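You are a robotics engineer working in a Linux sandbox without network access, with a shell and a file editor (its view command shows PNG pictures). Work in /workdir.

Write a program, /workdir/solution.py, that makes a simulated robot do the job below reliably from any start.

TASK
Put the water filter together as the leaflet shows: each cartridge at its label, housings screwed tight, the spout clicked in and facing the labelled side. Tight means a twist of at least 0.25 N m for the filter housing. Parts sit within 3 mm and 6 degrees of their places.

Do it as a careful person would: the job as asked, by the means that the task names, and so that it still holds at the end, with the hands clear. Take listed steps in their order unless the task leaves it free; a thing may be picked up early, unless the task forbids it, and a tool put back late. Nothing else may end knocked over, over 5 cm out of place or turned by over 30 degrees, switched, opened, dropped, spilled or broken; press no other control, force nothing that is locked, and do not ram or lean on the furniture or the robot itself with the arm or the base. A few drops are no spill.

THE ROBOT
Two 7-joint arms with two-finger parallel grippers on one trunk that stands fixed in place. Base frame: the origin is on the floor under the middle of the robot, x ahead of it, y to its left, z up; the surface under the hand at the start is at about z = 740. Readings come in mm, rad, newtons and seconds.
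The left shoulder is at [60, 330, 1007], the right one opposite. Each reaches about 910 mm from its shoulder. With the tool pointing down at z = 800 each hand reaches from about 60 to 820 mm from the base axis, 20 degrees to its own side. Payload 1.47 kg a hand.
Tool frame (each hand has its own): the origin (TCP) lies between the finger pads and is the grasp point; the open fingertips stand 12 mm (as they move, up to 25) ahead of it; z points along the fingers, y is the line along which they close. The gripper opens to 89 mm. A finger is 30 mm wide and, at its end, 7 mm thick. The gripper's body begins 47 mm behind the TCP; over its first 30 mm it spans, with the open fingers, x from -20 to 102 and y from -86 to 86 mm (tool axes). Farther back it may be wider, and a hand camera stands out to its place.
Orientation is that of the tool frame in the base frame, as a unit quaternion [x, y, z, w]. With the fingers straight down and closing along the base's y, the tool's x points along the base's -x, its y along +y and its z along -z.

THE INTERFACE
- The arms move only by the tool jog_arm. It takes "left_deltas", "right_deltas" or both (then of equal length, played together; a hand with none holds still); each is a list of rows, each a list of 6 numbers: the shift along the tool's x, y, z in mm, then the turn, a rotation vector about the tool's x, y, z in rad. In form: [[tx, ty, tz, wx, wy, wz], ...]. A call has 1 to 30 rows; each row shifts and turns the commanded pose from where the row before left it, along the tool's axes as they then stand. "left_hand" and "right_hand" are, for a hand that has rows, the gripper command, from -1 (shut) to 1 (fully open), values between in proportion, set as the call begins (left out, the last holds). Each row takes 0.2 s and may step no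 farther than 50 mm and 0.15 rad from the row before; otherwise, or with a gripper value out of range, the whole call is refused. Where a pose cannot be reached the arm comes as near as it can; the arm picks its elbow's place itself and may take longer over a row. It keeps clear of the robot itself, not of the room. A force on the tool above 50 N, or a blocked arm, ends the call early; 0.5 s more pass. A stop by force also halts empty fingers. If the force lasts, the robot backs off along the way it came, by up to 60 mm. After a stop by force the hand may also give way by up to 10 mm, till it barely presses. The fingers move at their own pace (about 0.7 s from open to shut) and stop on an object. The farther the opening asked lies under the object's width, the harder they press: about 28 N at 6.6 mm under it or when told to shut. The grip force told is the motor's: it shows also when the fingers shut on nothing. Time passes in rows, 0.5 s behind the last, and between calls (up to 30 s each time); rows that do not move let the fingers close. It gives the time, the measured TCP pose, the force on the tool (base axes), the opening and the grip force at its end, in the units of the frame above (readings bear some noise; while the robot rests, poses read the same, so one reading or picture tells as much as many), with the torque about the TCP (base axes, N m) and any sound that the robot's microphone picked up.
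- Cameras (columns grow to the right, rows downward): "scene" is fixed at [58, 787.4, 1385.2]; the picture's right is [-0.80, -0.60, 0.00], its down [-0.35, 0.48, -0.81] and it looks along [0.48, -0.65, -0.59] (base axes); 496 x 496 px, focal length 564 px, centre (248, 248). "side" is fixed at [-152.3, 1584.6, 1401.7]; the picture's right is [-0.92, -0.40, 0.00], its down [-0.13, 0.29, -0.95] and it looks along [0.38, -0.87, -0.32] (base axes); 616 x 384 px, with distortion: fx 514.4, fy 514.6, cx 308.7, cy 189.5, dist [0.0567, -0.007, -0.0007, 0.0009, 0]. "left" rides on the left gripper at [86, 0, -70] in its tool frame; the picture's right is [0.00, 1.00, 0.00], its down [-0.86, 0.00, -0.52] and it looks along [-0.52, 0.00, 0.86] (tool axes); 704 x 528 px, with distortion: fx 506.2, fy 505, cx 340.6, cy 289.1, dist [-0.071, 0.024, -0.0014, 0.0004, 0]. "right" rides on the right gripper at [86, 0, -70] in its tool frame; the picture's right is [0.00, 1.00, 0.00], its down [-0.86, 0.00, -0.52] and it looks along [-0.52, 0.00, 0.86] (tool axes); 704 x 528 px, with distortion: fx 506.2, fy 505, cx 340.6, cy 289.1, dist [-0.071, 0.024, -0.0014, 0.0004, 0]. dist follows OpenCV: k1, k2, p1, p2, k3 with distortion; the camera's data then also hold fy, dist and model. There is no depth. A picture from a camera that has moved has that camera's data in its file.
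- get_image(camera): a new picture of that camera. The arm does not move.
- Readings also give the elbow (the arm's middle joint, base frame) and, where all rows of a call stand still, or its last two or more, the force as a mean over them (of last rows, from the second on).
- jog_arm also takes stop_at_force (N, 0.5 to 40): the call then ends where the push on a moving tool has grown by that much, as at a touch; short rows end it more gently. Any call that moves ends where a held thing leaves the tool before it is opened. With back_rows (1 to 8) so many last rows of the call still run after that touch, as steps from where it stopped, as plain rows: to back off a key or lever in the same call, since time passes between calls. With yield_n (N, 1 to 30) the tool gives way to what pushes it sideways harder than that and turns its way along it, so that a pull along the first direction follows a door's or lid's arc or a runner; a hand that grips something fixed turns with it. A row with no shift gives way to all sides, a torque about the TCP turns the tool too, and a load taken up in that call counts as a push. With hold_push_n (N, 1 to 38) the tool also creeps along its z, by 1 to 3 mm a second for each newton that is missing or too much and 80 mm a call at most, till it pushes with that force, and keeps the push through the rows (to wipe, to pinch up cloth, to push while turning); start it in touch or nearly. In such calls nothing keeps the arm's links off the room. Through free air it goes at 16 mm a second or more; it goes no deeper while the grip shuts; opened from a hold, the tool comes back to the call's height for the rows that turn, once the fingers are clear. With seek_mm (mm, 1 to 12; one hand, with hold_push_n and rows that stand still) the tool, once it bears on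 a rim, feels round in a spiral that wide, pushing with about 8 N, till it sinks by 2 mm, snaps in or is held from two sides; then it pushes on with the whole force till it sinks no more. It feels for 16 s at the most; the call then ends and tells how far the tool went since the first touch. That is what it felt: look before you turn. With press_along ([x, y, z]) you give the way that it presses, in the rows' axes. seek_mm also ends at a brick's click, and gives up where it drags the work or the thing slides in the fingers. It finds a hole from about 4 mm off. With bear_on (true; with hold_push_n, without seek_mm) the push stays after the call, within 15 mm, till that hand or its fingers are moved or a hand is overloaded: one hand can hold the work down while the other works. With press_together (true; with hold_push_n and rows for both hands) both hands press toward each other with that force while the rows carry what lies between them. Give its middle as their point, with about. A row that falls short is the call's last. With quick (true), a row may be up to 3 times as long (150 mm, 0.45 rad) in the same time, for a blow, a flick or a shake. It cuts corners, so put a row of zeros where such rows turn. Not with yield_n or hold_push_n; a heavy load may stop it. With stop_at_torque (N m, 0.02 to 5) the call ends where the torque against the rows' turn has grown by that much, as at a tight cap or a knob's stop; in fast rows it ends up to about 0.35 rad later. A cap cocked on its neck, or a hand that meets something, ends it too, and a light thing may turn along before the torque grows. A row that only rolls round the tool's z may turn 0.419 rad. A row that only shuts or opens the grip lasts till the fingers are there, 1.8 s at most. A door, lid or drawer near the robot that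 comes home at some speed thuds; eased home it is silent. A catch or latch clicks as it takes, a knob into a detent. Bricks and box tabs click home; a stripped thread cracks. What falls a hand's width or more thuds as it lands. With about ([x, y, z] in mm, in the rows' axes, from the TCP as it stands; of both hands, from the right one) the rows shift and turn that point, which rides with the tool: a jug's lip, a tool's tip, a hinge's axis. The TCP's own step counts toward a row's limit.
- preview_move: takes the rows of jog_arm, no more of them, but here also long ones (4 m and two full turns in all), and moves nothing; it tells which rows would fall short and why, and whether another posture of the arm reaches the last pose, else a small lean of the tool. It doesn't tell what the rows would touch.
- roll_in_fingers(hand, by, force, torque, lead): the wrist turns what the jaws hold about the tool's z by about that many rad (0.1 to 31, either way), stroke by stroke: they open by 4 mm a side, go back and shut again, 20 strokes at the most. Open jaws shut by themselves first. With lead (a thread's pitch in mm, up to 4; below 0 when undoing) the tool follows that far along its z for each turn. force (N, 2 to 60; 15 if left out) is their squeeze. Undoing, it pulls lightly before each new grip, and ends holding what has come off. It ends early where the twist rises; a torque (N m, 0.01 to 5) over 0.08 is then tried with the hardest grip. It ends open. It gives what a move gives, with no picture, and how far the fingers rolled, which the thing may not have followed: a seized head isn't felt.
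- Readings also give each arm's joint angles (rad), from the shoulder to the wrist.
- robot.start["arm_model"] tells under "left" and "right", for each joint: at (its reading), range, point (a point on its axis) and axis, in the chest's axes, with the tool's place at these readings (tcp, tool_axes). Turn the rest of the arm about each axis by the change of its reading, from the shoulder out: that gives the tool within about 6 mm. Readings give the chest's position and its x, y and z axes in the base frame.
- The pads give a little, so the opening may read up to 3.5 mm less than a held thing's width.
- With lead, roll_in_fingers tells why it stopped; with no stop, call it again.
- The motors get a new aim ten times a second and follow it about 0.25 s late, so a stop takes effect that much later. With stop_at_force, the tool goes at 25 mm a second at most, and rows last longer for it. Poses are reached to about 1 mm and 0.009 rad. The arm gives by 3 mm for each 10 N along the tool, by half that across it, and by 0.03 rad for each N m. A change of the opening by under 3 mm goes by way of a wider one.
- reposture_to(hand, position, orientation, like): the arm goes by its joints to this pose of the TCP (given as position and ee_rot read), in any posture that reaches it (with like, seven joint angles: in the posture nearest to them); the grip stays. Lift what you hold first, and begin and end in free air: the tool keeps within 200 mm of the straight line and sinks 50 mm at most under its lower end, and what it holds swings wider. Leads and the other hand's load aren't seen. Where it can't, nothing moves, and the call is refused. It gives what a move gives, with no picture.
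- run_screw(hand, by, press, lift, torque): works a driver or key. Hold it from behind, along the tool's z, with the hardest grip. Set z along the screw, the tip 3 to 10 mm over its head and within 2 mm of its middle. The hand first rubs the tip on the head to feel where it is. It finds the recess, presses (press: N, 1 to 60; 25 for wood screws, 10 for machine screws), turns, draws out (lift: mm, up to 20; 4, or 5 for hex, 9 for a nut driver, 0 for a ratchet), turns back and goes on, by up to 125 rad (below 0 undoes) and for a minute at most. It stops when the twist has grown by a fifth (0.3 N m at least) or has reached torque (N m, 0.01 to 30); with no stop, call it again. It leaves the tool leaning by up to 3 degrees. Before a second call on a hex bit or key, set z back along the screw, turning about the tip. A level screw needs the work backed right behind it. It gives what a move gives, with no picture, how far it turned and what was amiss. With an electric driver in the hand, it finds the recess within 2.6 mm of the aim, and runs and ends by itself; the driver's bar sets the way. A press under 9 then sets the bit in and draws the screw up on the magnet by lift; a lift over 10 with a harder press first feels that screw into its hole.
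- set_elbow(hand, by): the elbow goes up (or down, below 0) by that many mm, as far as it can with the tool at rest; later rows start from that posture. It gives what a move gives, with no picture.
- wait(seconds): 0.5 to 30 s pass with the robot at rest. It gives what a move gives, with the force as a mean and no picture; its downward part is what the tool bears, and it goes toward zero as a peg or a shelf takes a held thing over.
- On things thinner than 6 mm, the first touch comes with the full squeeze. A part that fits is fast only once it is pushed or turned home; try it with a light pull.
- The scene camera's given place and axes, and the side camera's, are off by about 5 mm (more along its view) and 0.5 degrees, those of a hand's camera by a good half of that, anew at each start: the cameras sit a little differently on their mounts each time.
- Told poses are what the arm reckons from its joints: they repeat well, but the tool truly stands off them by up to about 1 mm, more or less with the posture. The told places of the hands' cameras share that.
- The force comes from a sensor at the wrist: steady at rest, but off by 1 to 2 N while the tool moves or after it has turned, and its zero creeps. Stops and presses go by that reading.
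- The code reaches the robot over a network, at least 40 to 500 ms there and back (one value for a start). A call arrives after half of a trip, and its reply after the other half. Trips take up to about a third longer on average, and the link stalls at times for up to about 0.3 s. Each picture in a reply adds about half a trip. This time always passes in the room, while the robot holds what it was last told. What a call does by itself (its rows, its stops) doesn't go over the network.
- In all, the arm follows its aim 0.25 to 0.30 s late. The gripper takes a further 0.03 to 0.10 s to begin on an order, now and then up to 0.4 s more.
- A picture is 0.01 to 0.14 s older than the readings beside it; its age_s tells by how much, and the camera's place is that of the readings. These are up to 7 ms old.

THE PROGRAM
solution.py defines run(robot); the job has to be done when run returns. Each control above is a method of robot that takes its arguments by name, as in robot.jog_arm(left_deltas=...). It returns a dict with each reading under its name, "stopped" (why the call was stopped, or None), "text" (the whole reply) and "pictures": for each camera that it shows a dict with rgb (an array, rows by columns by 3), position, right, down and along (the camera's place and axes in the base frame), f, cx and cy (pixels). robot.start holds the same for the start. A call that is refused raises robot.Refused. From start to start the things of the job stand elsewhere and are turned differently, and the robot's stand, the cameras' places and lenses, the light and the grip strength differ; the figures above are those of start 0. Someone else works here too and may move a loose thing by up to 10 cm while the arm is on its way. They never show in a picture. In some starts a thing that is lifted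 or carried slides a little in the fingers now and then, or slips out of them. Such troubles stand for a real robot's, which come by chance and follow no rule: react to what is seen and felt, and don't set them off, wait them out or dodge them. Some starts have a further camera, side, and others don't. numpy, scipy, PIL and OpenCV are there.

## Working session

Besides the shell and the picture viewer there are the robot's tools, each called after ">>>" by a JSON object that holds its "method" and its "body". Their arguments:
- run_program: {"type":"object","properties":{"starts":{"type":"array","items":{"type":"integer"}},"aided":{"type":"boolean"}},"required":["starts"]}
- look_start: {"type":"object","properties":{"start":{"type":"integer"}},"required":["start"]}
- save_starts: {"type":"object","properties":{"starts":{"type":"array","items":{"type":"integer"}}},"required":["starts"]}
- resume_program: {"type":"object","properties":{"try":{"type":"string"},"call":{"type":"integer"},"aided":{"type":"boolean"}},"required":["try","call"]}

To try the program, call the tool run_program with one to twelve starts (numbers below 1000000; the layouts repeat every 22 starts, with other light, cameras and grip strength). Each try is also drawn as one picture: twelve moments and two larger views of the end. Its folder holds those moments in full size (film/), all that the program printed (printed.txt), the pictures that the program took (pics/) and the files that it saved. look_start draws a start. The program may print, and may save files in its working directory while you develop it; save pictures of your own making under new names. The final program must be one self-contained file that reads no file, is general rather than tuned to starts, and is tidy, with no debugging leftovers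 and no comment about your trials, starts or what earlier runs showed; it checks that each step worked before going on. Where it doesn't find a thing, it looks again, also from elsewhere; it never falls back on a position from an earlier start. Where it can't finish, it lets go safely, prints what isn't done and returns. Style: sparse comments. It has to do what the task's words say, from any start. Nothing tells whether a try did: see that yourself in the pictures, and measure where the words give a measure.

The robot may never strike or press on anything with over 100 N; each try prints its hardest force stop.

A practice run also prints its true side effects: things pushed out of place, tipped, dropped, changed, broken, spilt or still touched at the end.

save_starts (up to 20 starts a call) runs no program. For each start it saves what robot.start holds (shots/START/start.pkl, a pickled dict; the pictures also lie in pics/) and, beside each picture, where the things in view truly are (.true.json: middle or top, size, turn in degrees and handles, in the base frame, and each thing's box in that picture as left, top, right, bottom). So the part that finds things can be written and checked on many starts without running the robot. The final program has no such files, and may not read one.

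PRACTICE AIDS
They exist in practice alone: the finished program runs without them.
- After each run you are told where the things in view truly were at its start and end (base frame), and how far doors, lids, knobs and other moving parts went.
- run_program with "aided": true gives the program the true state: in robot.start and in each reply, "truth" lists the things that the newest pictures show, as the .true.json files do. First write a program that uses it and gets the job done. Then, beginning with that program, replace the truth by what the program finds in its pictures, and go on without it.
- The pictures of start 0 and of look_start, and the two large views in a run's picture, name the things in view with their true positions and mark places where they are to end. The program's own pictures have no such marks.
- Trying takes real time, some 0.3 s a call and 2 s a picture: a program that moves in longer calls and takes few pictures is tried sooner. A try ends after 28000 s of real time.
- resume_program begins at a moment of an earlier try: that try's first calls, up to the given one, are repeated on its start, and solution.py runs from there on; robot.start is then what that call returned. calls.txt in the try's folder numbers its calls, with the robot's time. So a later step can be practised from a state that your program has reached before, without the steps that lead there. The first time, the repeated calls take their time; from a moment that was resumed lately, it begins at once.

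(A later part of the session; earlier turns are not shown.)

```bash
cd /workdir && cat src/f_scene.py src/g_plan.py
```

```text
# ---------------------------------------------------------------- the scene

TABLE, TABLE_FRONT, TABLE_HALF_WIDTH = 740, 200, 595


class Scene:
    """What lies where, as last seen."""

    def __init__(self):
        self.base = self.board = self.spout = None
        self.loose, self.placed, self.mirages = [], [], []

    @property
    def wall(self):
        """The y of the wall at the table's right end."""
        return self.board.foot[1] - TABLE_HALF_WIDTH if self.board else -np.inf

    def floor(self, points):
        if self.board is None:
            return np.full(len(points), TABLE + BOARD.slab[2])
        on_board = (abs(apply(inv(self.board.pose), points)[:, :2]) < BOARD.slab[:2]).all(1)
        return TABLE + BOARD.slab[2] * on_board

    def backdrop(self, points):
        """The height of the leaflet, which leans back behind the board, or else of the floor."""
        if self.board is None:
            return self.floor(points)
        along, behind, _ = apply(inv(self.board.pose), points).T
        return self.floor(points) + (abs(along) < 225) * (1.4 * (behind - 158)).clip(0, 280)

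    def on_table(self, thing):
        skin = thing.skin
        return ((skin[:, 2] - self.backdrop(skin)).min() > -12 and skin[:, 1].min() > self.wall - 10
                and thing.middle[0] > TABLE_FRONT)

    def ceiling(self, points, margin, part=None):
        """The height of what stands under each point, save part; loose things are taken as wider by margin."""
        height, low, high = self.backdrop(points), points.min(0), points.max(0)
        for thing in self.others(part):
            skin, reach = thing.skin, 30 if thing is self.base else margin
            skin = skin[((skin > low - reach) & (skin < high + reach))[:, :2].all(1)]
            if len(skin):
                height = np.maximum(height, ((cdist(points[:, :2], skin[:, :2]) < reach) * skin[:, 2]).max(1))
        return height

    def fixture_distance(self, points):
        local = apply(inv(self.board.pose), points)[:, None] - FIXTURES[:, :3]
        local[..., :2] = abs(local[..., :2]) - FIXTURES[:, 3:]
        return length(local.clip(0)).min(1)

    def crowding(self, arm, pose, opening, part=None):
        """0 for a hand in free air, more the closer it comes to things, and infinite if it might touch them."""
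        wrist, elbow = arm.posture(pose)[:2]
        joints = np.linspace(wrist, elbow, 5)[:3, None] + 60 * np.vstack([ring(8), -Z])
        body = np.vstack([apply(pose, body_points(opening)), *joints])
        jaws = apply(pose, jaw_points(opening))
        hand = np.vstack([body, jaws])
        if part:
            jaws = np.vstack([jaws, apply(pose, jaw_points(opening - LEEWAY))])
        gaps = [10 * (hand[:, 2] - self.backdrop(hand)).min(), hand[:, 1].min() - self.wall - 15,
                self.base.distance(body).min() - 4, 3 * self.base.distance(jaws).min() - 4,
                4 * self.fixture_distance(np.vstack([body, jaws])).min() - 4]
        gaps += [4 * thing.distance(body).min() if thing is part else thing.distance(hand).min() - 5
                 for thing in self.loose if cdist(hand, [thing.middle]).min() < thing.kind.middle + 100]
        return np.exp(np.divide(gaps, -10)).sum() * 3 if min(gaps) > 0 else np.inf

    def room(self, points, part):
        return np.min([thing.distance(points) for thing in self.others(part)] + [self.fixture_distance(points)], 0)

    def level(self, points, radius):
        return np.all([self.floor(points + radius * way) == self.floor(points) for way in ring(8)], 0)

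    def brink(self, points):
        """1 at the table's open edges, and less away from them."""
        return np.exp(np.maximum(TABLE_FRONT - points[:, 0], points[:, 1] - self.wall - 2 * TABLE_HALF_WIDTH) / 120)

    def lane(self, ends, radius, part, toll):
        """A line between two points along which a load would do the least harm if it fell."""
        grid = apply(self.board.pose, lattice(np.arange(-550, 551, 25), np.arange(-370, 131, 25), [0]))
        nodes = np.vstack([ends, grid]) * (1, 1, 0) + (TABLE + 23) * Z
        risk = (1 + 10 * np.exp((radius - self.room(nodes, part)).clip(max=0) / 15)
                + 2 * ~self.level(nodes, radius) + 4 * self.brink(nodes) + toll(nodes))
        spans = cdist(nodes, nodes) + 1
        onward = dijkstra(spans * np.where(spans < 60, risk + risk[:, None], 200), indices=1, return_predecessors=True)[1]
        line = [0]
        while line[-1] != 1:
            line.append(onward[line[-1]])
        return nodes[line]

    def free_spots(self, part):
        """Level places with room around them, the best for this part first."""
        spots = apply(self.board.pose, lattice(np.arange(-400, 401, 40), np.arange(-310, 30, 40), [0]))
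        spots[:, 2] = self.floor(spots)
        level, room = self.level(spots, 42), self.room(spots + 15 * Z, part)
        merit = room.clip(0, 120) - 0.15 * norm(spots - part.middle, axis=1) - 60 * self.brink(spots)
        return [spots[i] for i in np.argsort(-merit) if level[i] and room[i] > 55]

    def has_room(self, part, pose):
        """Whether the part would rest level and clear of all else at that pose."""
        moved = replace(part, pose=pose)
        return (self.on_table(moved) and np.ptp(self.floor(moved.skin)) == 0
                and all(other.distance(moved.skin).min() > 20 for other in self.others(part)))

    def parts(self, kind):
        return [thing for thing in self.loose if thing.kind is kind]

    def others(self, thing=None):
        return [other for other in self.loose + [self.base, self.spout] if other and other is not thing]

    def lose(self, things):
        self.loose = [thing for thing in self.loose if thing not in things]
        self.mirages += things
        if things:
            raise Setback(f"a {things[-1].kind.name} is no longer where it was seen")

    def searches(self, kind, thorough):
        """Ways of resting, each with where to look for it and the things that leave no room for it."""
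        if kind is BASES:
            yield kind.rests, (380, -350), (760, 450), self.loose
            return
        table = (TABLE_FRONT - 10, self.wall + 15), self.board.foot + (155, TABLE_HALF_WIDTH - 10, 0)
        cup, socket = apply(self.board.pose, FIXTURES[0, :3]), apply(self.base.pose, SOCKET * X)
        for stand, level in ((cup, 0), (socket, 31)) if kind is SPOUTS else ():
            yield [shift(level * Z) @ kind.rests[0]], stand - 110, stand + 110, self.loose + self.placed
        for way in kind.rests[kind is SPOUTS:]:
            yield [way], *table, self.others()
        for level in kind.levels if thorough else ():
            margin, skin = 10 if level else 60 + kind.middle, self.base.skin
            yield shift(level * Z) @ kind.slants, skin.min(0) - margin, skin.max(0) + margin, self.loose + self.placed

    def find(self, kind, views, count, thorough=False):
        """Up to count things of this kind that are not known yet."""
        known = self.others(self.base if kind is BASES else None)
        rated, found, sure = [], [], []
        for ways, low, high, taken in self.searches(kind, thorough):
            if len(sure) >= count:
                break
            tried = []
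            rests = [turn(yaw * DEG * Z) @ way for way in ways
                     for yaw in ([0] if Thing(kind.shape, way, kind).spins else kind.yaws)]
            for score, pose in scan(kind, rests, views, low, high, self.floor, taken + sure):
                part = Thing(kind.shape, pose, kind)
                if len(tried) > count + 5 or score < 0.12:
                    break
                if all(norm(part.middle - middle) > 22 for middle in tried):
                    tried.append(part.middle)
                    part.pose, share = fit(kind.shape, pose, views, part.play(5, min(len(ways), 3)), part.middle, known)
                    if share > kind.proof and self.on_table(part) and part.tinted(views, known):
                        trust = 0.6 ** sum(norm(part.middle - mirage.middle) < 15 for mirage in self.mirages)
                        rated.append((trust * score * share, trust * share, part))
            found, sure = [], []
            for _, share, part in sorted(rated, key=lambda entry: -entry[0]):
                if len(found) < count and not any(map(part.overlaps, known + found)):
                    found.append(part)
                    sure += [part] * bool(share > kind.sure)
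        return found

    def find_base(self, views):
        for base in self.find(BASES, views, 1):
            self.base = self.base or base
            self.base.pose = base.pose
            if self.board is None:
                guess = at_height(base.pose @ shift(20 * Y), TABLE)
                self.board = Thing(BOARD, fit(BOARD, guess, views, freedom((10, 10, 0), (0, 0, 1)), base.foot)[0])
            return True
        return False

    def read_labels(self, views):
        """The cartridge that belongs on each boss: its label has its colour."""
        colours = []
        for x in BOSSES:
            label = apply(self.base.pose, lattice(np.arange(x - 28, x + 29, 4), [-48], np.arange(8, 25, 2)))
            facing = [view for view in views if apply(inv(self.base.pose), view.eye)[1] < -150]
            spots = [view.index(view.project(label)) for view in facing]
            seen = [view.colour[at][(view.open > view.cover(self.loose))[at]] for view, at in zip(facing, spots)]
            if sum(map(len, seen)) < 40:
                return None
            colours.append(np.median(np.vstack(seen), 0))
        red, blue, light = np.transpose(colours)
        orange = np.argmax(red - blue)
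        black = min((i for i in range(3) if i != orange), key=lambda i: light[i])
        return [MINERAL if i == orange else CARBON if i == black else SEDIMENT for i in range(3)]

    def refit(self, thing, views, plays, focus=None, also=(), proof=None):
        """Updates where a thing is, within the narrowest play that fits about as well as any.

        Tells whether it was seen, or gives None if it is out of sight.
        """
        others = self.others(thing) + list(also)
        if max(view.exposure(thing, others) for view in views) < (0.2 if focus is None else 0.1):
            return None
        fits = [fit(thing.shape, thing.pose, views, play, thing.middle if focus is None else focus, others, focus)
                for play in plays]
        pose, share = fits[np.argmax([share - 0.06 * i for i, (_, share) in enumerate(fits)])]
        seen = bool(share > (proof or thing.kind.proof) and replace(thing, pose=pose).tinted(views, others))
        if seen:
            thing.pose = pose
        return seen


# ---------------------------------------------------------------- planning

HIGH, LIFT, NEAR, CARRYING_STEP = 1090, 45, 220, 20
LEANS = np.array([0, 4, -4, 8, -8, 12, -12, 16, -16]) * DEG
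SIDE_LEANS = np.arange(-22, 51, 6) * DEG


@dataclass
class Plan:
    cost: float
    arm: Arm
    part: Thing
    hold: Hold  # None if the part is only pushed
    held: np.ndarray  # the part's pose in the tool frame
    take: np.ndarray  # the tool's poses where it grips and where it lets go
    give: np.ndarray = None
    aside: bool = False  # whether it ends on a free spot rather than at a seat

    @property
    def load(self):
        return apply(self.held, self.part.shape.skin)

    def suits(self, rest):
        """Whether the hand stays steep enough, and off the floor, when it lets the part rest in that way."""
        tool = rest @ inv(self.held)
        return tool[2, 2] < -0.42 and apply(tool, hand_points(self.hold.opening))[:, 2].min() > 0


def ranked(plans):
    return sorted((plan for plan in plans if plan.cost < np.inf), key=lambda plan: plan.cost)


def spun(pose, about):
    return [turn(yaw * DEG * Z, about) @ pose for yaw in range(0, 360, 15)]


class Planner:
    def __init__(self, scene, arms):
        self.scene, self.arms = scene, arms
        self.misses = []  # tool poses at which a grip has failed

    def parking(self, arm):
        return tool_pose((340, max(450 * arm.side, self.scene.wall + 190), HIGH), 55 * DEG * arm.side, -14 * DEG)

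    def parked(self, arm):
        """Where the other hand waits while this arm works."""
        return self.parking(self.arms[arm is self.arms[0]])[:3, 3]

    def lifted(self, pose, opening, load=(), part=None, margin=35):
        """The pose, raised until the hand and its load pass over everything but part."""
        points = apply(pose, np.vstack([hand_points(opening), np.reshape(load, (-1, 3))]))
        return shift(max(0, (self.scene.ceiling(points, margin, part) + 32 - points[:, 2]).max()) * Z) @ pose

    def detour(self, arm, start, goal, load, part):
        """Poses that carry a load slowly, low and around things."""
        def toll(points):
            reach, apart = (norm((points - place)[:, :2], axis=1) for place in (arm.shoulder, self.parked(arm)))
            return ((abs(reach - 490) - 160).clip(0) + (300 - apart).clip(0)) / 5

        ends = [apply(pose, load.mean(0)) for pose in (start, goal)]
        line = self.scene.lane(ends, np.ptp(apply(start, load)[:, :2], axis=0).max() / 2, part, toll)
        run = np.r_[0, np.cumsum(length(np.diff(line, axis=0)))]
        poses = arm.sweep(start, goal, CARRYING_STEP, run[-1])
        shares = np.linspace(0, 1, len(poses) + 1)[1:]
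        offsets = np.transpose([np.interp(shares * run[-1], run, axis) for axis in line.T])
        poses_along = [shift(offset - apply(pose, load.mean(0))) @ pose for offset, pose in zip(offsets, poses)]
        low = min(start[2, 3], goal[2, 3])
        poses_along = [at_height(pose, low) for pose in poses_along]
        return poses_along if all(abs(arm.posture(pose).roll) < ROLL_LIMIT + 0.1 for pose in poses_along) else poses

    def route(self, arm, start, goal, opening, load=(), part=None):
        """Waypoints that lead up from start, across, and end over goal."""
        hand = opening, load, part
        start, goal = self.lifted(start, *hand), self.lifted(goal, *hand)
        across, margin = (self.detour(arm, start, goal, load, part), 35) if len(load) else (arm.sweep(start, goal), 120)
        heights = [self.lifted(pose, *hand, margin)[2, 3] for pose in across[:-1]]
        heights = [min(max(heights[:i + 2]), max(heights[max(i - 1, 0):])) for i in range(len(heights))]
        across = [arm.within_reach(at_height(pose, height)) for pose, height in zip(across, heights)]
        return [arm.within_reach(self.lifted(pose, *hand)) for pose in (start, *across, goal)]

    def make_way(self, arm):
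        """Parks the other arm."""
        for other in self.arms:
            if other is not arm and norm(other.pose - self.parking(other)) > 10:
                other.cruise(*self.route(other, other.aim, self.parking(other), OPEN))

    def effort(self, arm, pose):
        other = self.parked(arm)[:2]
        apart = min(norm(apply(pose, back * Z)[:2] - other) for back in (0, -250))
        return arm.strain(pose) if apart > 250 else np.inf

    def rated(self, arm, poses, opening, part=None, held=None, count=3):
        """The few easiest of these tool poses, each after its cost."""
        costs = np.array([self.effort(arm, pose) + 2 * (1 + pose[2, 2]) ** 2 for pose in poses])
        for i in np.flatnonzero(costs < np.inf):
            costs[i] += self.scene.crowding(arm, poses[i], opening, part)
        rated = []
        for i in np.argsort(costs):
            if costs[i] < np.inf and len(rated) < count:
                load = apply(inv(poses[i]) @ part.pose if held is None else held, part.shape.skin) if part else ()
                cost = costs[i] + self.effort(arm, self.lifted(shift(LIFT * Z) @ poses[i], opening, load, part=part))
                rated += [(cost, poses[i])] if cost < np.inf else []
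        return sorted(rated, key=lambda entry: entry[0])

    def workable(self, plan):
        self.make_way(plan.arm)
        there = self.route(plan.arm, plan.arm.aim, plan.take, plan.hold.opening)
        onward = self.route(plan.arm, shift(LIFT * Z) @ plan.take, plan.give, plan.hold.opening, plan.load, plan.part)
        return plan.arm.can_follow([*there, plan.take, *onward, plan.give])

    def takes(self, part, hold, lean, facings):
        """Tool poses for this hold at which the fingers close square to the part's axis, and about level."""
        point = apply(part.pose, hold.point)
        ground = self.scene.floor([point])[0] + 33 * (abs(apply(inv(self.scene.base.pose), point)) < BASE.slab)[:2].all()
        for yaw in part.yaw + np.multiply(facings, DEG):
            _, across, up = apply(turn(-yaw * Z), part.axis)
            bank = -np.arctan2(across if up > 0 else -across, abs(up) + 1e-6)
            if abs(bank) < 15 * DEG:
                take = turn(apply(turn(yaw * Z), bank * X), point) @ tool_pose(point, yaw, lean)
                take = take @ shift((hold.bite - fingertip(hold.width)) * Z)
                yield shift(max(0, ground + 0.5 - apply(take, jaw_points(hold.width))[:, 2].min()) * Z) @ take

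    def grasps(self, part):
        """Ways to take a part, the cheapest first."""
        kind, plans = part.kind, []
        if any(spout.upright and spout.distance(part.skin).min() < 3 for spout in self.scene.parts(SPOUTS) if spout is not part):
            return []
        if not part.upright:
            ways = [part, part.flipped()] if part.shape is CARTRIDGE else [part]
            ways = [replace(part, pose=pose) for pose in spun(part.pose, part.foot)[::3]] if part.spins else ways
            styles = [(way, hold, lean if facing else -lean, (facing, facing + 15, facing - 15))
                      for way, hold, facing, lean in product(ways, kind.side_holds, (0, 180), SIDE_LEANS)]
        elif kind is SPOUTS:
            styles = product([part], kind.holds, LEANS, ([0], [180]))
        elif part.spins:
            styles = product([part], kind.holds, LEANS, [range(0, 360, 15)])
        else:
            styles = product([part], kind.holds, 2 * LEANS, (range(-90, 90, 10), range(90, 270, 10)))
        for (way, hold, lean, facings), arm in product(styles, self.arms):
            takes = list(self.takes(way, hold, lean, facings))
            for cost, take in self.rated(arm, takes, hold.opening, part, count=2):
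                if part.upright:
                    cost += 5 * abs(lean) + 3 * (facings == [180]) + 2 * kind.holds.index(hold)
                cost += 8 * sum(norm((take - miss) * (1, 1, 1, 0.03)) < 0.4 for miss in self.misses)
                plans.append(Plan(cost, arm, part, hold, inv(take) @ way.pose, take))
        return ranked(plans)

    def deliveries(self, grasps, goal):
        """Plans that bring a part to goal with these grasps, the cheapest first."""
        plans = []
        for plan in grasps:
            part = plan.part
            if plans and part.upright and plans[0].cost <= plan.cost:
                break
            give = shift(part.kind.drop * Z) @ goal @ inv(plan.held)
            gives = spun(give, goal[:3, 3]) if replace(part, pose=goal).spins else [give]
            plans = ranked(plans + [replace(plan, cost=plan.cost + cost, give=give)
                                    for cost, give in self.rated(plan.arm, gives, plan.hold.opening, part, plan.held)])
        return plans

    def resting_places(self, part, rest, seat, away_from=()):
        """Spot by spot, the poses at which the part may be left resting in that way."""
        if part.kind is SPOUTS and rest is SPOUTS.rests[0]:
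            yield [seat @ turn(yaw * DEG * Z) for yaw in range(0, 181, 15)]
            return
        arms = [arm for arm in self.arms if seat is None or norm((seat[:3, 3] - arm.shoulder)[:2]) < 660]
        for spot in self.scene.free_spots(part):
            if (all(norm((spot - point)[:2]) > NEAR for point in away_from)
                    and any(300 < norm((spot - arm.shoulder)[:2]) < 630 for arm in arms)):
                poses = spun(shift(spot) @ rest, spot)[::24 if replace(part, pose=rest).spins else 2]
                yield [pose for pose in poses if self.scene.has_room(part, pose)]

    def prospect(self, part, pose, seat):
        """The cost of the next move toward its seat, were the part to rest at pose."""
        with part.supposed_at(pose):
            plans = [plan for plan in self.grasps(part) if part.upright or any(map(plan.suits, part.rests[:-1]))]
            if seat is not None and (part.upright or part.kind is SPOUTS):
                goals = [seat] if part.upright else next(self.resting_places(part, part.rests[0], seat))[::3]
                plans = ranked(plan for goal in goals for plan in self.deliveries(plans, goal))
        return plans[0].cost if plans else np.inf

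    def relocation(self, part, seat=None, away_from=()):
        """A plan to leave a part where it can go on from: more nearly upright, or else turned."""
        for rest in part.rests:
            grasps, offers = [plan for plan in self.grasps(part) if plan.suits(rest)], []
            for goals in self.resting_places(part, rest, seat, away_from) if grasps else ():
                for goal in goals:
                    plans = self.deliveries(grasps, goal)
                    onward = self.prospect(part, goal, seat) if plans else np.inf
                    if onward < np.inf:
                        offers.append([replace(plan, cost=plan.cost + onward, aside=True) for plan in plans[:8]])
                if len(offers) >= 3 * len(goals) > 0:
                    break
            for plan in ranked(sum(offers, []))[:30]:
                if part.upright or self.workable(plan):
                    return plan
        return None

    def advance(self, parts, seat):
        """A plan that brings one of these parts to its seat, or else stands it up or hands it over."""
        direct = ranked(plan for part in parts if part.upright for plan in self.deliveries(self.grasps(part), seat))
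        detours = (self.relocation(part, seat) for part in sorted(parts, key=lambda part: part.upright)
                   if part.kind.side_holds)
        return direct[0] if direct else next(filter(None, detours), None)

    def clearing(self, parts, seat):
        """A plan that sets aside a neighbour which keeps these parts from their seat."""
        scene, everything = self.scene, self.scene.loose
        points = [seat[:3, 3]] + [part.middle for part in parts]
        gaps = {thing: min(norm((thing.middle - point)[:2]) for point in points)
                for thing in everything if thing.kind not in (SEALS, SPOUTS) and thing not in parts}
        neighbours = sorted((thing for thing in gaps if gaps[thing] < NEAR), key=gaps.get)
        for i, thing in enumerate(neighbours):
            scene.loose = [other for other in everything if other not in neighbours[:i + 1]]
            helps = self.advance(parts, seat)
            scene.loose = everything
            plan = helps and self.relocation(thing, away_from=points)
            if plan:
                return plan
        return None

    def pushers(self, part, way):
        """Tool poses that have the shut fingers just behind a part, the lowest first."""
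        jaws, heights = jaw_points(0), part.skin[:, 2]
        lowest = max(heights.min(), self.scene.floor(part.skin).max()) + 2
        for height in np.unique(np.linspace(lowest, max(lowest, heights.max() - 6), 4)):
            poses = []
            for yaw, lean in product(range(0, 360, 30), (0, 20, -20, 35, -35)):
                pose = tool_pose(part.middle, part.yaw + yaw * DEG, lean * DEG) @ shift(-fingertip(0) * Z)
                pose = shift((height - apply(pose, jaws)[:, 2].min()) * Z) @ pose
                while part.distance(apply(pose, jaws)).min() < 4:
                    pose = shift(-2 * way) @ pose
                poses.append(pose)
            yield poses

    def shove(self, part):
        """A plan to push a part that cannot be taken where it lies to a place with more room."""
        scene, skin, offers = self.scene, part.skin, []
        tightest = min(scene.room(skin, part).min(), 6) - 4
        ways = apply(turn(part.yaw * Z), ring(8 if part.upright or part.kind is BUNGS else 4))
        for way, far in product(ways, (40, 80)):
            rooms = [scene.room(skin + t * way, part) for t in range(10, far + 1, 10)]
            before = scene.floor([part.middle])
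            with part.supposed_at(shift(far * way) @ part.pose):
                if np.min(rooms) > tightest and scene.on_table(part) and scene.floor([part.middle + 10 * way]) == before:
                    ease = min([plan.cost for plan in self.grasps(part)] + [30])
                    offers.append((ease - rooms[-1].clip(0, 80).mean() / 4 + 40 * scene.brink(part.skin).max(), way, far))
        for cost, way, far in sorted(offers, key=lambda offer: offer[0]):
            for poses, arm in product(self.pushers(part, way), self.arms):
                for _, start in self.rated(arm, poses, 0, part, count=6):
                    if all(self.can_push(arm, start, part, shift(t * way)) for t in range(20, far + 1, 20)):
                        return Plan(cost, arm, part, None, inv(start) @ part.pose, start, shift((far + 5) * way) @ start)
        return None

    def can_push(self, arm, start, part, move):
        with part.supposed_at(move @ part.pose):
            return self.effort(arm, move @ start) + self.scene.crowding(arm, move @ start, 0, part) < np.inf

    def viewpoint(self, point, bearing):
        """An arm and a pose from which its camera sees a point, from as near to that bearing as can be."""
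        for off, distance, lean, arm in product((0, 25, -25, 50, -50, 90, -90), (230, 300, 370), (10, 0, -12), self.arms):
            pose = tool_pose(point, bearing + np.pi + off * DEG, lean * DEG) @ shift(-apply(MOUNT, distance * Z))
            if self.effort(arm, pose) + self.scene.crowding(arm, pose, OPEN) < 4 and self.lifted(pose, OPEN)[2, 3] < pose[2, 3] + 1:
                return arm, pose
        raise Setback("no arm gets a view of that place")
```

```bash
cd /workdir && cat src/h_job.py
```

```text
# ---------------------------------------------------------------- the job

VIEWPOINTS = (((400, 70, 10), (600, 40, 20), (620, 270, 90), (560, 400, 40), (400, 250, 90)),
              ((470, 0, 60), (560, 120, 170), (600, 420, 130), (420, 420, 30), (340, 150, 30)),
              ((360, 30, 20), (620, 170, 30), (560, 330, 180), (450, 380, 250), (450, 100, 200)))
PITCH, THREAD_DEPTH, TIGHT = 3, 9, 0.4
NUDGES = np.vstack([0 * X, 0 * X, 1.6 * ring(4), 3 * ring(6)])


@dataclass(eq=False)
class Step:
    kind: Kind
    x: float
    height: float = None  # of its part's foot, once that is seen in place
    begun: bool = False

    def __str__(self):
        return self.kind.name + (f" at place {BOSSES.index(self.x) + 1}" if self.x in BOSSES else "")


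class Job:
    def __init__(self, robot):
        self.robot, self.scene = robot, Scene()
        self.arms = [Arm(robot, name, self.scene) for name in HANDS]
        self.planner = Planner(self.scene, self.arms)
        self.further_viewpoints = cycle(VIEWPOINTS[1:])
        self.steps = [Step(kind, x) for kinds in ([SEALS] * 3, (SEDIMENT, CARBON, MINERAL), [BUNGS] * 3, [HOUSINGS] * 3)
                      for kind, x in zip(kinds, BOSSES)] + [Step(SPOUTS, SOCKET)]
        self.todo = list(self.steps)
        self.labels = self.carrying = None

    def seat(self, step):
        return self.scene.base.pose @ shift((step.x, 0, step.kind.seat)) @ turn(-np.pi / 2 * Z)

    def record(self, step, height):
        """Notes at what height the part of this step is on the base, if it is there."""
        scene, step.height = self.scene, height
        scene.base.shape, scene.placed, scene.spout = BASE, [], None
        for done in self.steps:
            if done.height is not None:
                pose = shift((done.height - done.kind.seat) * Z) @ self.seat(done)
                scene.placed.append(Thing(done.kind.shape, pose, done.kind))
                if done.kind is SPOUTS:
                    scene.spout = scene.placed[-1]
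                else:
                    scene.base.shape = scene.base.shape.joined(done.kind.shape, done.x, done.height)

    # ---- getting about

    def travel(self, arm, goal, opening):
        """Brings the hand over goal; an empty one opens on the way."""
        self.planner.make_way(arm)
        start, load = (shift(LIFT * Z) @ arm.aim, self.carrying.load) if self.carrying else (arm.aim, ())
        route = self.planner.route(arm, start, goal, opening, load)
        arm.move(route[0], step=15)
        self.check_grip()
        arm.cruise(*route[1:], opening=None if self.carrying else opening, then=[goal])
        self.check_grip()

    def descend(self, arm, goal):
        arm.move(at_height(goal, max(arm.aim[2, 3], goal[2, 3])), step=15)
        if arm.feel(goal) and arm.feel(goal):
            raise Setback(f"something is in the way of the {arm.name} hand")

    def rise(self, arm):
        arm.move(*[arm.within_reach(at_height(arm.aim, z)) for z in np.linspace(arm.aim[2, 3], HIGH, 9)[1:]], step=20)

    # ---- looking

    def look_for_base(self):
        left = self.arms[0]
        views = [arm.look() for arm in self.arms]
        left.unwind()
        for x, y, yaw in (400, 200, 15), (480, 260, 25), (360, 330, 30), (440, 140, 10):
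            if self.scene.find_base(views):
                return self.arms[1].unwind()
            left.cruise(tool_pose((x, y, HIGH), yaw * DEG, -5 * DEG))
            views = [left.look()]
        raise Setback("the filter base is not to be seen")

    def look_around(self, viewpoints):
        views = []
        for arm, other in self.arms, self.arms[::-1]:
            other.cruise(self.planner.parking(other))
            fresh = []
            for x, aside, yaw in viewpoints:
                at = np.array([x, max(self.scene.board.foot[1] + aside * arm.side, self.scene.wall + 220), HIGH])
                poses = [arm.within_reach(tool_pose(at, (yaw + more) * DEG * arm.side, -12 * DEG))
                         for more in range(0, 120, 10)]
                arm.cruise(next(pose for pose in poses if abs(arm.posture(pose).roll) < 2.55), opening=OPEN)
                fresh.append(arm.look())
            views += arm.calibrate(fresh)
        return views

    def recheck(self, views):
        """Takes up again the steps whose cartridge or bung has been knocked off."""
        covered = [step.x for step in self.steps if step.kind is HOUSINGS and step.height is not None]
        for step in self.steps[3:9]:
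            if step.height is not None and step.x not in covered:
                self.record(step, None)
                part = Thing(step.kind.shape, self.seat(step), step.kind)
                if self.scene.refit(part, views, [part.play(2, 1)]) is not False:
                    self.record(step, step.kind.seat)
        self.todo = [step for step in self.steps if step in self.todo or step.height is None]

    def survey(self, thorough):
        """Finds the base and the parts that are still needed, from further places while some are missing."""
        scene, views = self.scene, []
        if scene.base is None:
            self.look_for_base()
        for spout in scene.parts(SPOUTS):
            spout.examined = False
        for viewpoints in VIEWPOINTS[0], next(self.further_viewpoints):
            views += self.look_around(viewpoints)
            scene.base.pose = at_height(scene.base.pose, *scene.floor([scene.base.foot]))
            if not scene.refit(scene.base, views, scene.base.plays(5, 1)) and not scene.find_base(views):
                continue
            scene.loose = [thing for thing in scene.loose if scene.refit(thing, views, thing.plays(3, 1)) is not False]
            self.recheck(views)
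            missing = 0
            for kind in BUNGS, HOUSINGS, MINERAL, CARBON, SEALS, SEDIMENT, SPOUTS:
                count = sum(step.kind is kind and step.height is None for step in self.todo) - len(scene.parts(kind))
                found = scene.find(kind, views, count, thorough)
                scene.loose += found
                missing += count - len(found)
            self.labels = self.labels or scene.read_labels(views)
            if self.labels and not missing:
                break
        if not self.labels:
            raise Setback("the labels are not to be seen")
        for step, kind in zip(self.steps[3:6], self.labels):
            step.kind = kind

    def view_of(self, point, bearing):
        arm, pose = self.planner.viewpoint(point, bearing)
        self.travel(arm, pose, OPEN)
        return arm.look()

    def in_place(self, step, arm=None, screwed=False):
        """Tells by sight whether the part of this step is in place; a seal that hangs askew is loose again."""
        scene, kind = self.scene, step.kind
        depth = THREAD_DEPTH * (kind is HOUSINGS)
        highest = -depth / 2 if screwed else 3.5 + depth / 2
        elsewhere = [thing for thing in scene.loose if norm(thing.foot - self.seat(step)[:3, 3]) > 25]
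        for bearing in ([None] if arm else []) + [np.pi, 0]:
            self.record(step, kind.seat)
            view = arm.look() if bearing is None else self.view_of(apply(self.seat(step), kind.middle * Z), bearing)
            self.record(step, None)
            self.sight_base(step, view, Thing(kind.shape, self.seat(step)))
            seat = self.seat(step)
            part = Thing(kind.shape, shift(-depth / 2 * Z) @ seat, kind)
            seen = scene.refit(part, [view], [freedom((1, 1, 2 + depth / 3))], proof=0.85 if kind is SEALS else None)
            *aside, above = part.foot - seat[:3, 3]
            if seen and norm(aside) < 3.5 and -4 - depth < above < highest:
                self.record(step, kind.seat - depth * (above < -depth / 2))
                scene.loose = elsewhere
                return True
            for way in ring(8) if kind is SEALS else ():
                part.pose = seat @ shift(10 * Z) @ turn(16 * DEG * way)
                if scene.refit(part, [view], [freedom((2, 2, 2), (6, 6, 0))], proof=0.85) and part.axis[2] < 0.99:
                    scene.loose = elsewhere + [replace(part, examined=True)]
                    return False
        return False

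    def sight_base(self, step, view, part):
        base = self.scene.base
        if self.scene.refit(base, [view], base.plays(2.5, 1), self.seat(step)[:3, 3], [part]) is False:
            raise Setback("the base is no longer where it was seen")

    def sight_part(self, part, view):
        """Updates where a loose part and its neighbours are, and tells whether the part is in sight."""
        scene = self.scene
        seen = scene.refit(part, [view], part.plays(3, 1))
        near = [thing for thing in scene.loose if 0 < norm(thing.middle - part.middle) < NEAR
                and view.exposure(thing, scene.others(thing)) > 0.7]
        gone = [thing for thing in near if not scene.refit(thing, [view], thing.plays(3, 1), proof=0.3)]
        scene.lose(gone + [part] * (seen is False))
        return seen

    def sight_load(self, view):
        """Updates how the carried part sits in the fingers, where it may have slid down or swung."""
        plan = self.carrying
        part, kind, closing = replace(plan.part, pose=view.tool @ plan.held), plan.part.kind, view.tool[:3, 1]
        shape, swing = (SpoutBody(), 2) if plan.hold in SPOUTS.holds else (part.shape, 6)
        level = turn((heading(closing) - np.pi / 2) * Z)
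        pads = apply(view.tool, (fingertip(plan.hold.width) - plan.hold.bite / 2) * Z)
        fits = [(*fit(shape, part.pose, [view], freedom((1, 0.5, 1.5), kind.sway, level), part.middle), 0)]
        for drop, pitch in product(np.arange(0, plan.hold.bite + 15, 8), range(-3, 4)):
            slid = turn(pitch * swing * DEG * closing, pads) @ shift(-drop * Z) @ part.pose
            pose, share = fit(shape, slid, [view], freedom((2, 0.5, 4), (kind.sway[0], swing / 2, 0), level), pads)
            doubt = (0.7 + 20 / kind.middle) * norm(pose[:3, 2] - part.axis) + 0.006 * norm(pose[:3, 3] - part.foot)
            fits.append((pose, share, min(0.04 + doubt, 0.2)))
        pose, share, _ = max(fits, key=lambda entry: entry[1] - entry[2])
        if share > kind.proof:
            part.pose, plan.held = pose, inv(view.tool) @ pose
        return part

    def examine(self, part):
        """Looks at a part from several sides; of a lying bung or housing that also tells which end is its top."""
        views = [self.view_of(part.middle, part.yaw + bearing * DEG) for bearing in (90, 180, 270)]
        self.scene.refit(part, views, part.plays(3, 3))
        if part.kind in (BUNGS, HOUSINGS) and not part.upright:
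            shape, others = BUNG if part.kind is BUNGS else HOUSING_CLOSE_UP, self.scene.others(part)
            part.pose = max(part, part.flipped(), key=lambda way: sum(
                fit(shape, way.pose, [view], way.play(3, 1), way.middle, others)[1] for view in views)).pose
        if not self.scene.refit(part, views, part.plays(3, 1)):
            self.scene.lose([part])
        part.examined = True

    # ---- handling

    def check_grip(self):
        plan = self.carrying
        if plan and plan.arm.opening < plan.hold.asked + 1.5:
            self.carrying = None
            raise Setback(f"the {plan.part.kind.name} has slipped out of the fingers")

    def pick(self, plan):
        arm, part, opening = plan.arm, plan.part, plan.hold.opening
        part.pose = plan.take @ plan.held
        hover = shift((part.skin[:, 2].max() + 15 - apply(plan.take, jaw_points(opening))[:, 2].min()) * Z)
        self.travel(arm, plan.take, opening)
        self.sight_part(part, arm.look())
        self.descend(arm, hover @ part.pose @ inv(plan.held))
        if not self.sight_part(part, arm.look()):
            raise Setback(f"the {part.kind.name} is hidden")
        take = part.pose @ inv(plan.held)
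        arm.settle(hover @ take)
        self.planner.misses.append(take)
        arm.feel(take, 4, 4)
        if norm((arm.pose - take)[:3, 3]) > 4:
            raise Setback(f"the fingers met something by the {part.kind.name}")
        arm.grip(plan.hold.asked)
        if abs(arm.opening - plan.hold.width) > 2.7:
            arm.grip(opening)
            raise Setback(f"the {part.kind.name} is not properly in the fingers")
        self.planner.misses.pop()
        if plan.hold in BUNGS.holds and arm.opening > plan.hold.width + 1.2:
            arm.grip(opening)
            part.pose, part.examined = part.flipped().pose, True
            raise Setback("the bung stands with its wider end, the plug, up")
        self.carrying = replace(plan, held=inv(arm.pose) @ part.pose)
        self.carrying.held[1, 3] = plan.held[1, 3]
        self.scene.loose.remove(part)

    def aligned(self, goal):
        """The tool pose, turned as little as may be, that has the carried part at goal."""
        arm, held = self.carrying.arm, self.carrying.held
        if self.carrying.hold in SPOUTS.holds:
            return goal @ inv(held)
        now = arm.aim @ held
        return shift(goal[:3, 3] - now[:3, 3]) @ turn(np.cross(now[:3, 2], goal[:3, 2]), now[:3, 3]) @ arm.aim

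    def release(self):
        plan, self.carrying = self.carrying, None
        arm, part = plan.arm, plan.part
        part.pose = arm.pose @ plan.held
        arm.grip(plan.hold.opening - 4)
        if plan.hold in SPOUTS.side_holds:
            arm.move(arm.aim @ shift(-45 * Z), step=12)
        clear = part.skin[:, 2].max() + 25 - apply(arm.aim, jaw_points(plan.hold.opening))[:, 2].min()
        arm.move(arm.within_reach(shift(clear * Z) @ arm.aim), step=12)

    def set_down(self, goal):
        plan = self.carrying
        self.travel(plan.arm, goal @ inv(plan.held), plan.hold.opening)
        self.sight_load(plan.arm.look())
        self.descend(plan.arm, shift(25 * Z) @ self.aligned(goal))
        self.sight_load(plan.arm.look())
        plan.arm.move(at_height(self.aligned(goal), plan.arm.aim[2, 3]))
        plan.arm.feel(shift(-12 * Z) @ self.aligned(goal), 4, 2)
        self.release()
        self.scene.loose.append(plan.part)

    def relocate(self, plan):
        part = plan.part
        goal = shift(-part.kind.drop * Z) @ plan.give @ plan.held
        self.pick(plan)
        if part.kind is SPOUTS and replace(part, pose=goal).upright:
            self.insert(self.steps[-1])
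            self.release()
            return self.scene.loose.append(Thing(SPOUT, shift(goal[:3, 3]) @ turn(part.yaw * Z), SPOUTS))
        self.set_down(goal)
        part.pose = shift((part.foot - goal[:3, 3]) * (1, 1, 0)) @ goal
        if not self.scene.refit(part, [plan.arm.look()], part.plays(3, 1)):
            self.sight_part(part, self.view_of(part.middle, 0))

    def push(self, plan):
        arm = plan.arm
        self.travel(arm, plan.take, 0)
        self.descend(arm, shift(4 * Z) @ plan.take)
        if arm.feel(plan.take, 3, 1):
            arm.move(shift(1.5 * Z) @ arm.aim)
        arm.feel(at_height(plan.give, arm.aim[2, 3]), 6, 3)
        arm.move(shift(4 * unit((plan.take - plan.give)[:3, 3])) @ arm.aim)
        self.rise(arm)
        self.scene.loose.remove(plan.part)
        self.survey(thorough=True)

    def insert(self, step):
        """Lowers the carried part onto its seat; a spout that is only being stood up stops short of the click."""
        plan, kind = self.carrying, step.kind
        arm = plan.arm

        def sight():
            view = arm.look()
            self.sight_base(step, view, self.sight_load(view))

        def gap():
            return (arm.pose @ plan.held - self.seat(step))[2, 3]

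        self.travel(arm, plan.give, plan.hold.opening)
        sight()
        self.descend(arm, shift(kind.entry * Z) @ self.aligned(self.seat(step)))
        for attempt, nudge in enumerate(NUDGES):
            sight()
            goal = shift(nudge) @ self.aligned(self.seat(step))
            arm.settle(at_height(goal, arm.aim[2, 3]), plan.held[:3, 3])
            if kind is SEALS:
                return arm.wriggle(gap() - kind.drop, self.seat(step)[:3, 3])
            arm.feel(at_height(arm.aim, goal[2, 3] + (5 if plan.aside else -12)), 4 if kind is SPOUTS else 6, 2.5)
            snapped = "snap" in arm.reading["text"]
            self.check_grip()
            if abs(gap()) > 3.5:
                sight()
            if (snapped or gap() < kind.slack) and (kind is not SPOUTS or plan.aside or self.click(8 + attempt)):
                return
            arm.move(shift(12 * Z) @ arm.aim, step=6)
        raise Setback(f"the {step} does not go in")

    def click(self, force):
        """Pushes the spout home, and tells whether it is then fast."""
        arm = self.carrying.arm
        arm.feel(shift(-15 * Z) @ arm.aim, force, 1.5)
        return self.withstands_pull()

    def withstands_pull(self):
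        arm = self.carrying.arm
        start = arm.aim
        fast = arm.feel(shift(10 * Z) @ start, 6, 1)
        self.check_grip()
        arm.feel(start, 4, 1.5)
        return fast

    def at_seat(self, step):
        """The loose parts of this step's kind that lie on or by its seat."""
        return [part for part in self.scene.parts(step.kind) if cdist(part.skin[:, :2], [self.seat(step)[:2, 3]]).min() < 35]

    def bring(self, step):
        """Puts a part in, first standing it up, handing it over or clearing the way as needed."""
        planner = self.planner
        for _ in range(10):
            seat = self.seat(step)
            parts = self.at_seat(step) or self.scene.parts(step.kind)
            plan = parts and (planner.advance(parts, seat) or planner.clearing(parts, seat)
                              or next(filter(None, map(planner.shove, parts)), None))
            if not plan:
                break
            if plan.part.doubtful or not (plan.hold or plan.part.examined):
                self.examine(plan.part)
            elif not plan.hold:
                self.push(plan)
            elif plan.aside:
                self.relocate(plan)
            else:
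                in_socket = step.kind is SPOUTS and self.at_seat(step)
                self.pick(plan)
                step.begun = True
                if not (in_socket and self.withstands_pull()):
                    self.insert(step)
                return plan.arm
        raise Setback(f"no {step.kind.name} is in " + ("reach" if parts else "sight"))

    def tighten(self, step):
        cap = apply(self.seat(step), 144 * Z)
        options = [(cost + norm(arm.aim[:3, 3] - cap) / 200, pose, arm) for arm in self.arms
                   for cost, pose in self.planner.rated(arm, spun(tool_pose(cap, 0), cap), 74)]
        if not options:
            raise Setback(f"no hand gets over the {step}")
        _, pose, arm = min(options, key=lambda option: option[0])
        self.travel(arm, pose, 74)
        self.sight_base(step, arm.look(), Thing(SEAL, self.seat(step)))
        self.descend(arm, shift(apply(self.seat(step), 144 * Z) - cap) @ pose)
        tight = arm.screw(31, TIGHT, PITCH) or arm.screw(15, TIGHT, PITCH)
        arm.grip(74)
        arm.move(shift(55 * Z) @ arm.aim, step=15)
        arm.unwind()
        if not tight:
            raise Setback(f"the {step} does not get tight")
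        return arm

    def perform(self, step):
        kind = step.kind
        may_be_in = kind is not SPOUTS and (step.begun or self.at_seat(step))
        if step.height is None and not (may_be_in and self.in_place(step)):
            arm = self.bring(step)
            self.release()
            if not self.in_place(step, arm):
                raise Setback(f"the {step} is not seen in place")
        if kind is HOUSINGS and not self.in_place(step, self.tighten(step), screwed=True):
            raise Setback(f"the {step} is not screwed down")

    def free_hands(self):
        """Puts a carried part back where it was taken from, and lifts both hands."""
        if self.carrying:
            try:
                self.set_down(self.carrying.part.pose)
            except (Setback, self.robot.Refused):
                if self.carrying:
                    self.carrying.arm.feel(at_height(self.carrying.arm.aim, TABLE))
                    self.release()
        for arm in self.arms:
            arm.grip(min(OPEN, arm.opening + 12))
            self.rise(arm)

    def work(self):
        failures, surveyed = 0, False
        while self.todo and failures < 7:
            try:
                if not surveyed:
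                    if failures:
                        self.free_hands()
                    self.survey(thorough=failures > 0)
                    surveyed = True
                self.perform(self.todo[0])
                self.todo.pop(0)
                failures = 0
            except (Setback, self.robot.Refused) as trouble:
                print(f"{self.todo[0]}: {trouble}")
                failures, surveyed = failures + 1, False


def run(robot):
    job = Job(robot)
    job.work()
    try:
        job.free_hands()
    except (Setback, robot.Refused) as trouble:
        print(trouble)
    print("Not done: " + ", ".join(map(str, job.todo)) if job.todo else "The filter is assembled.")
```

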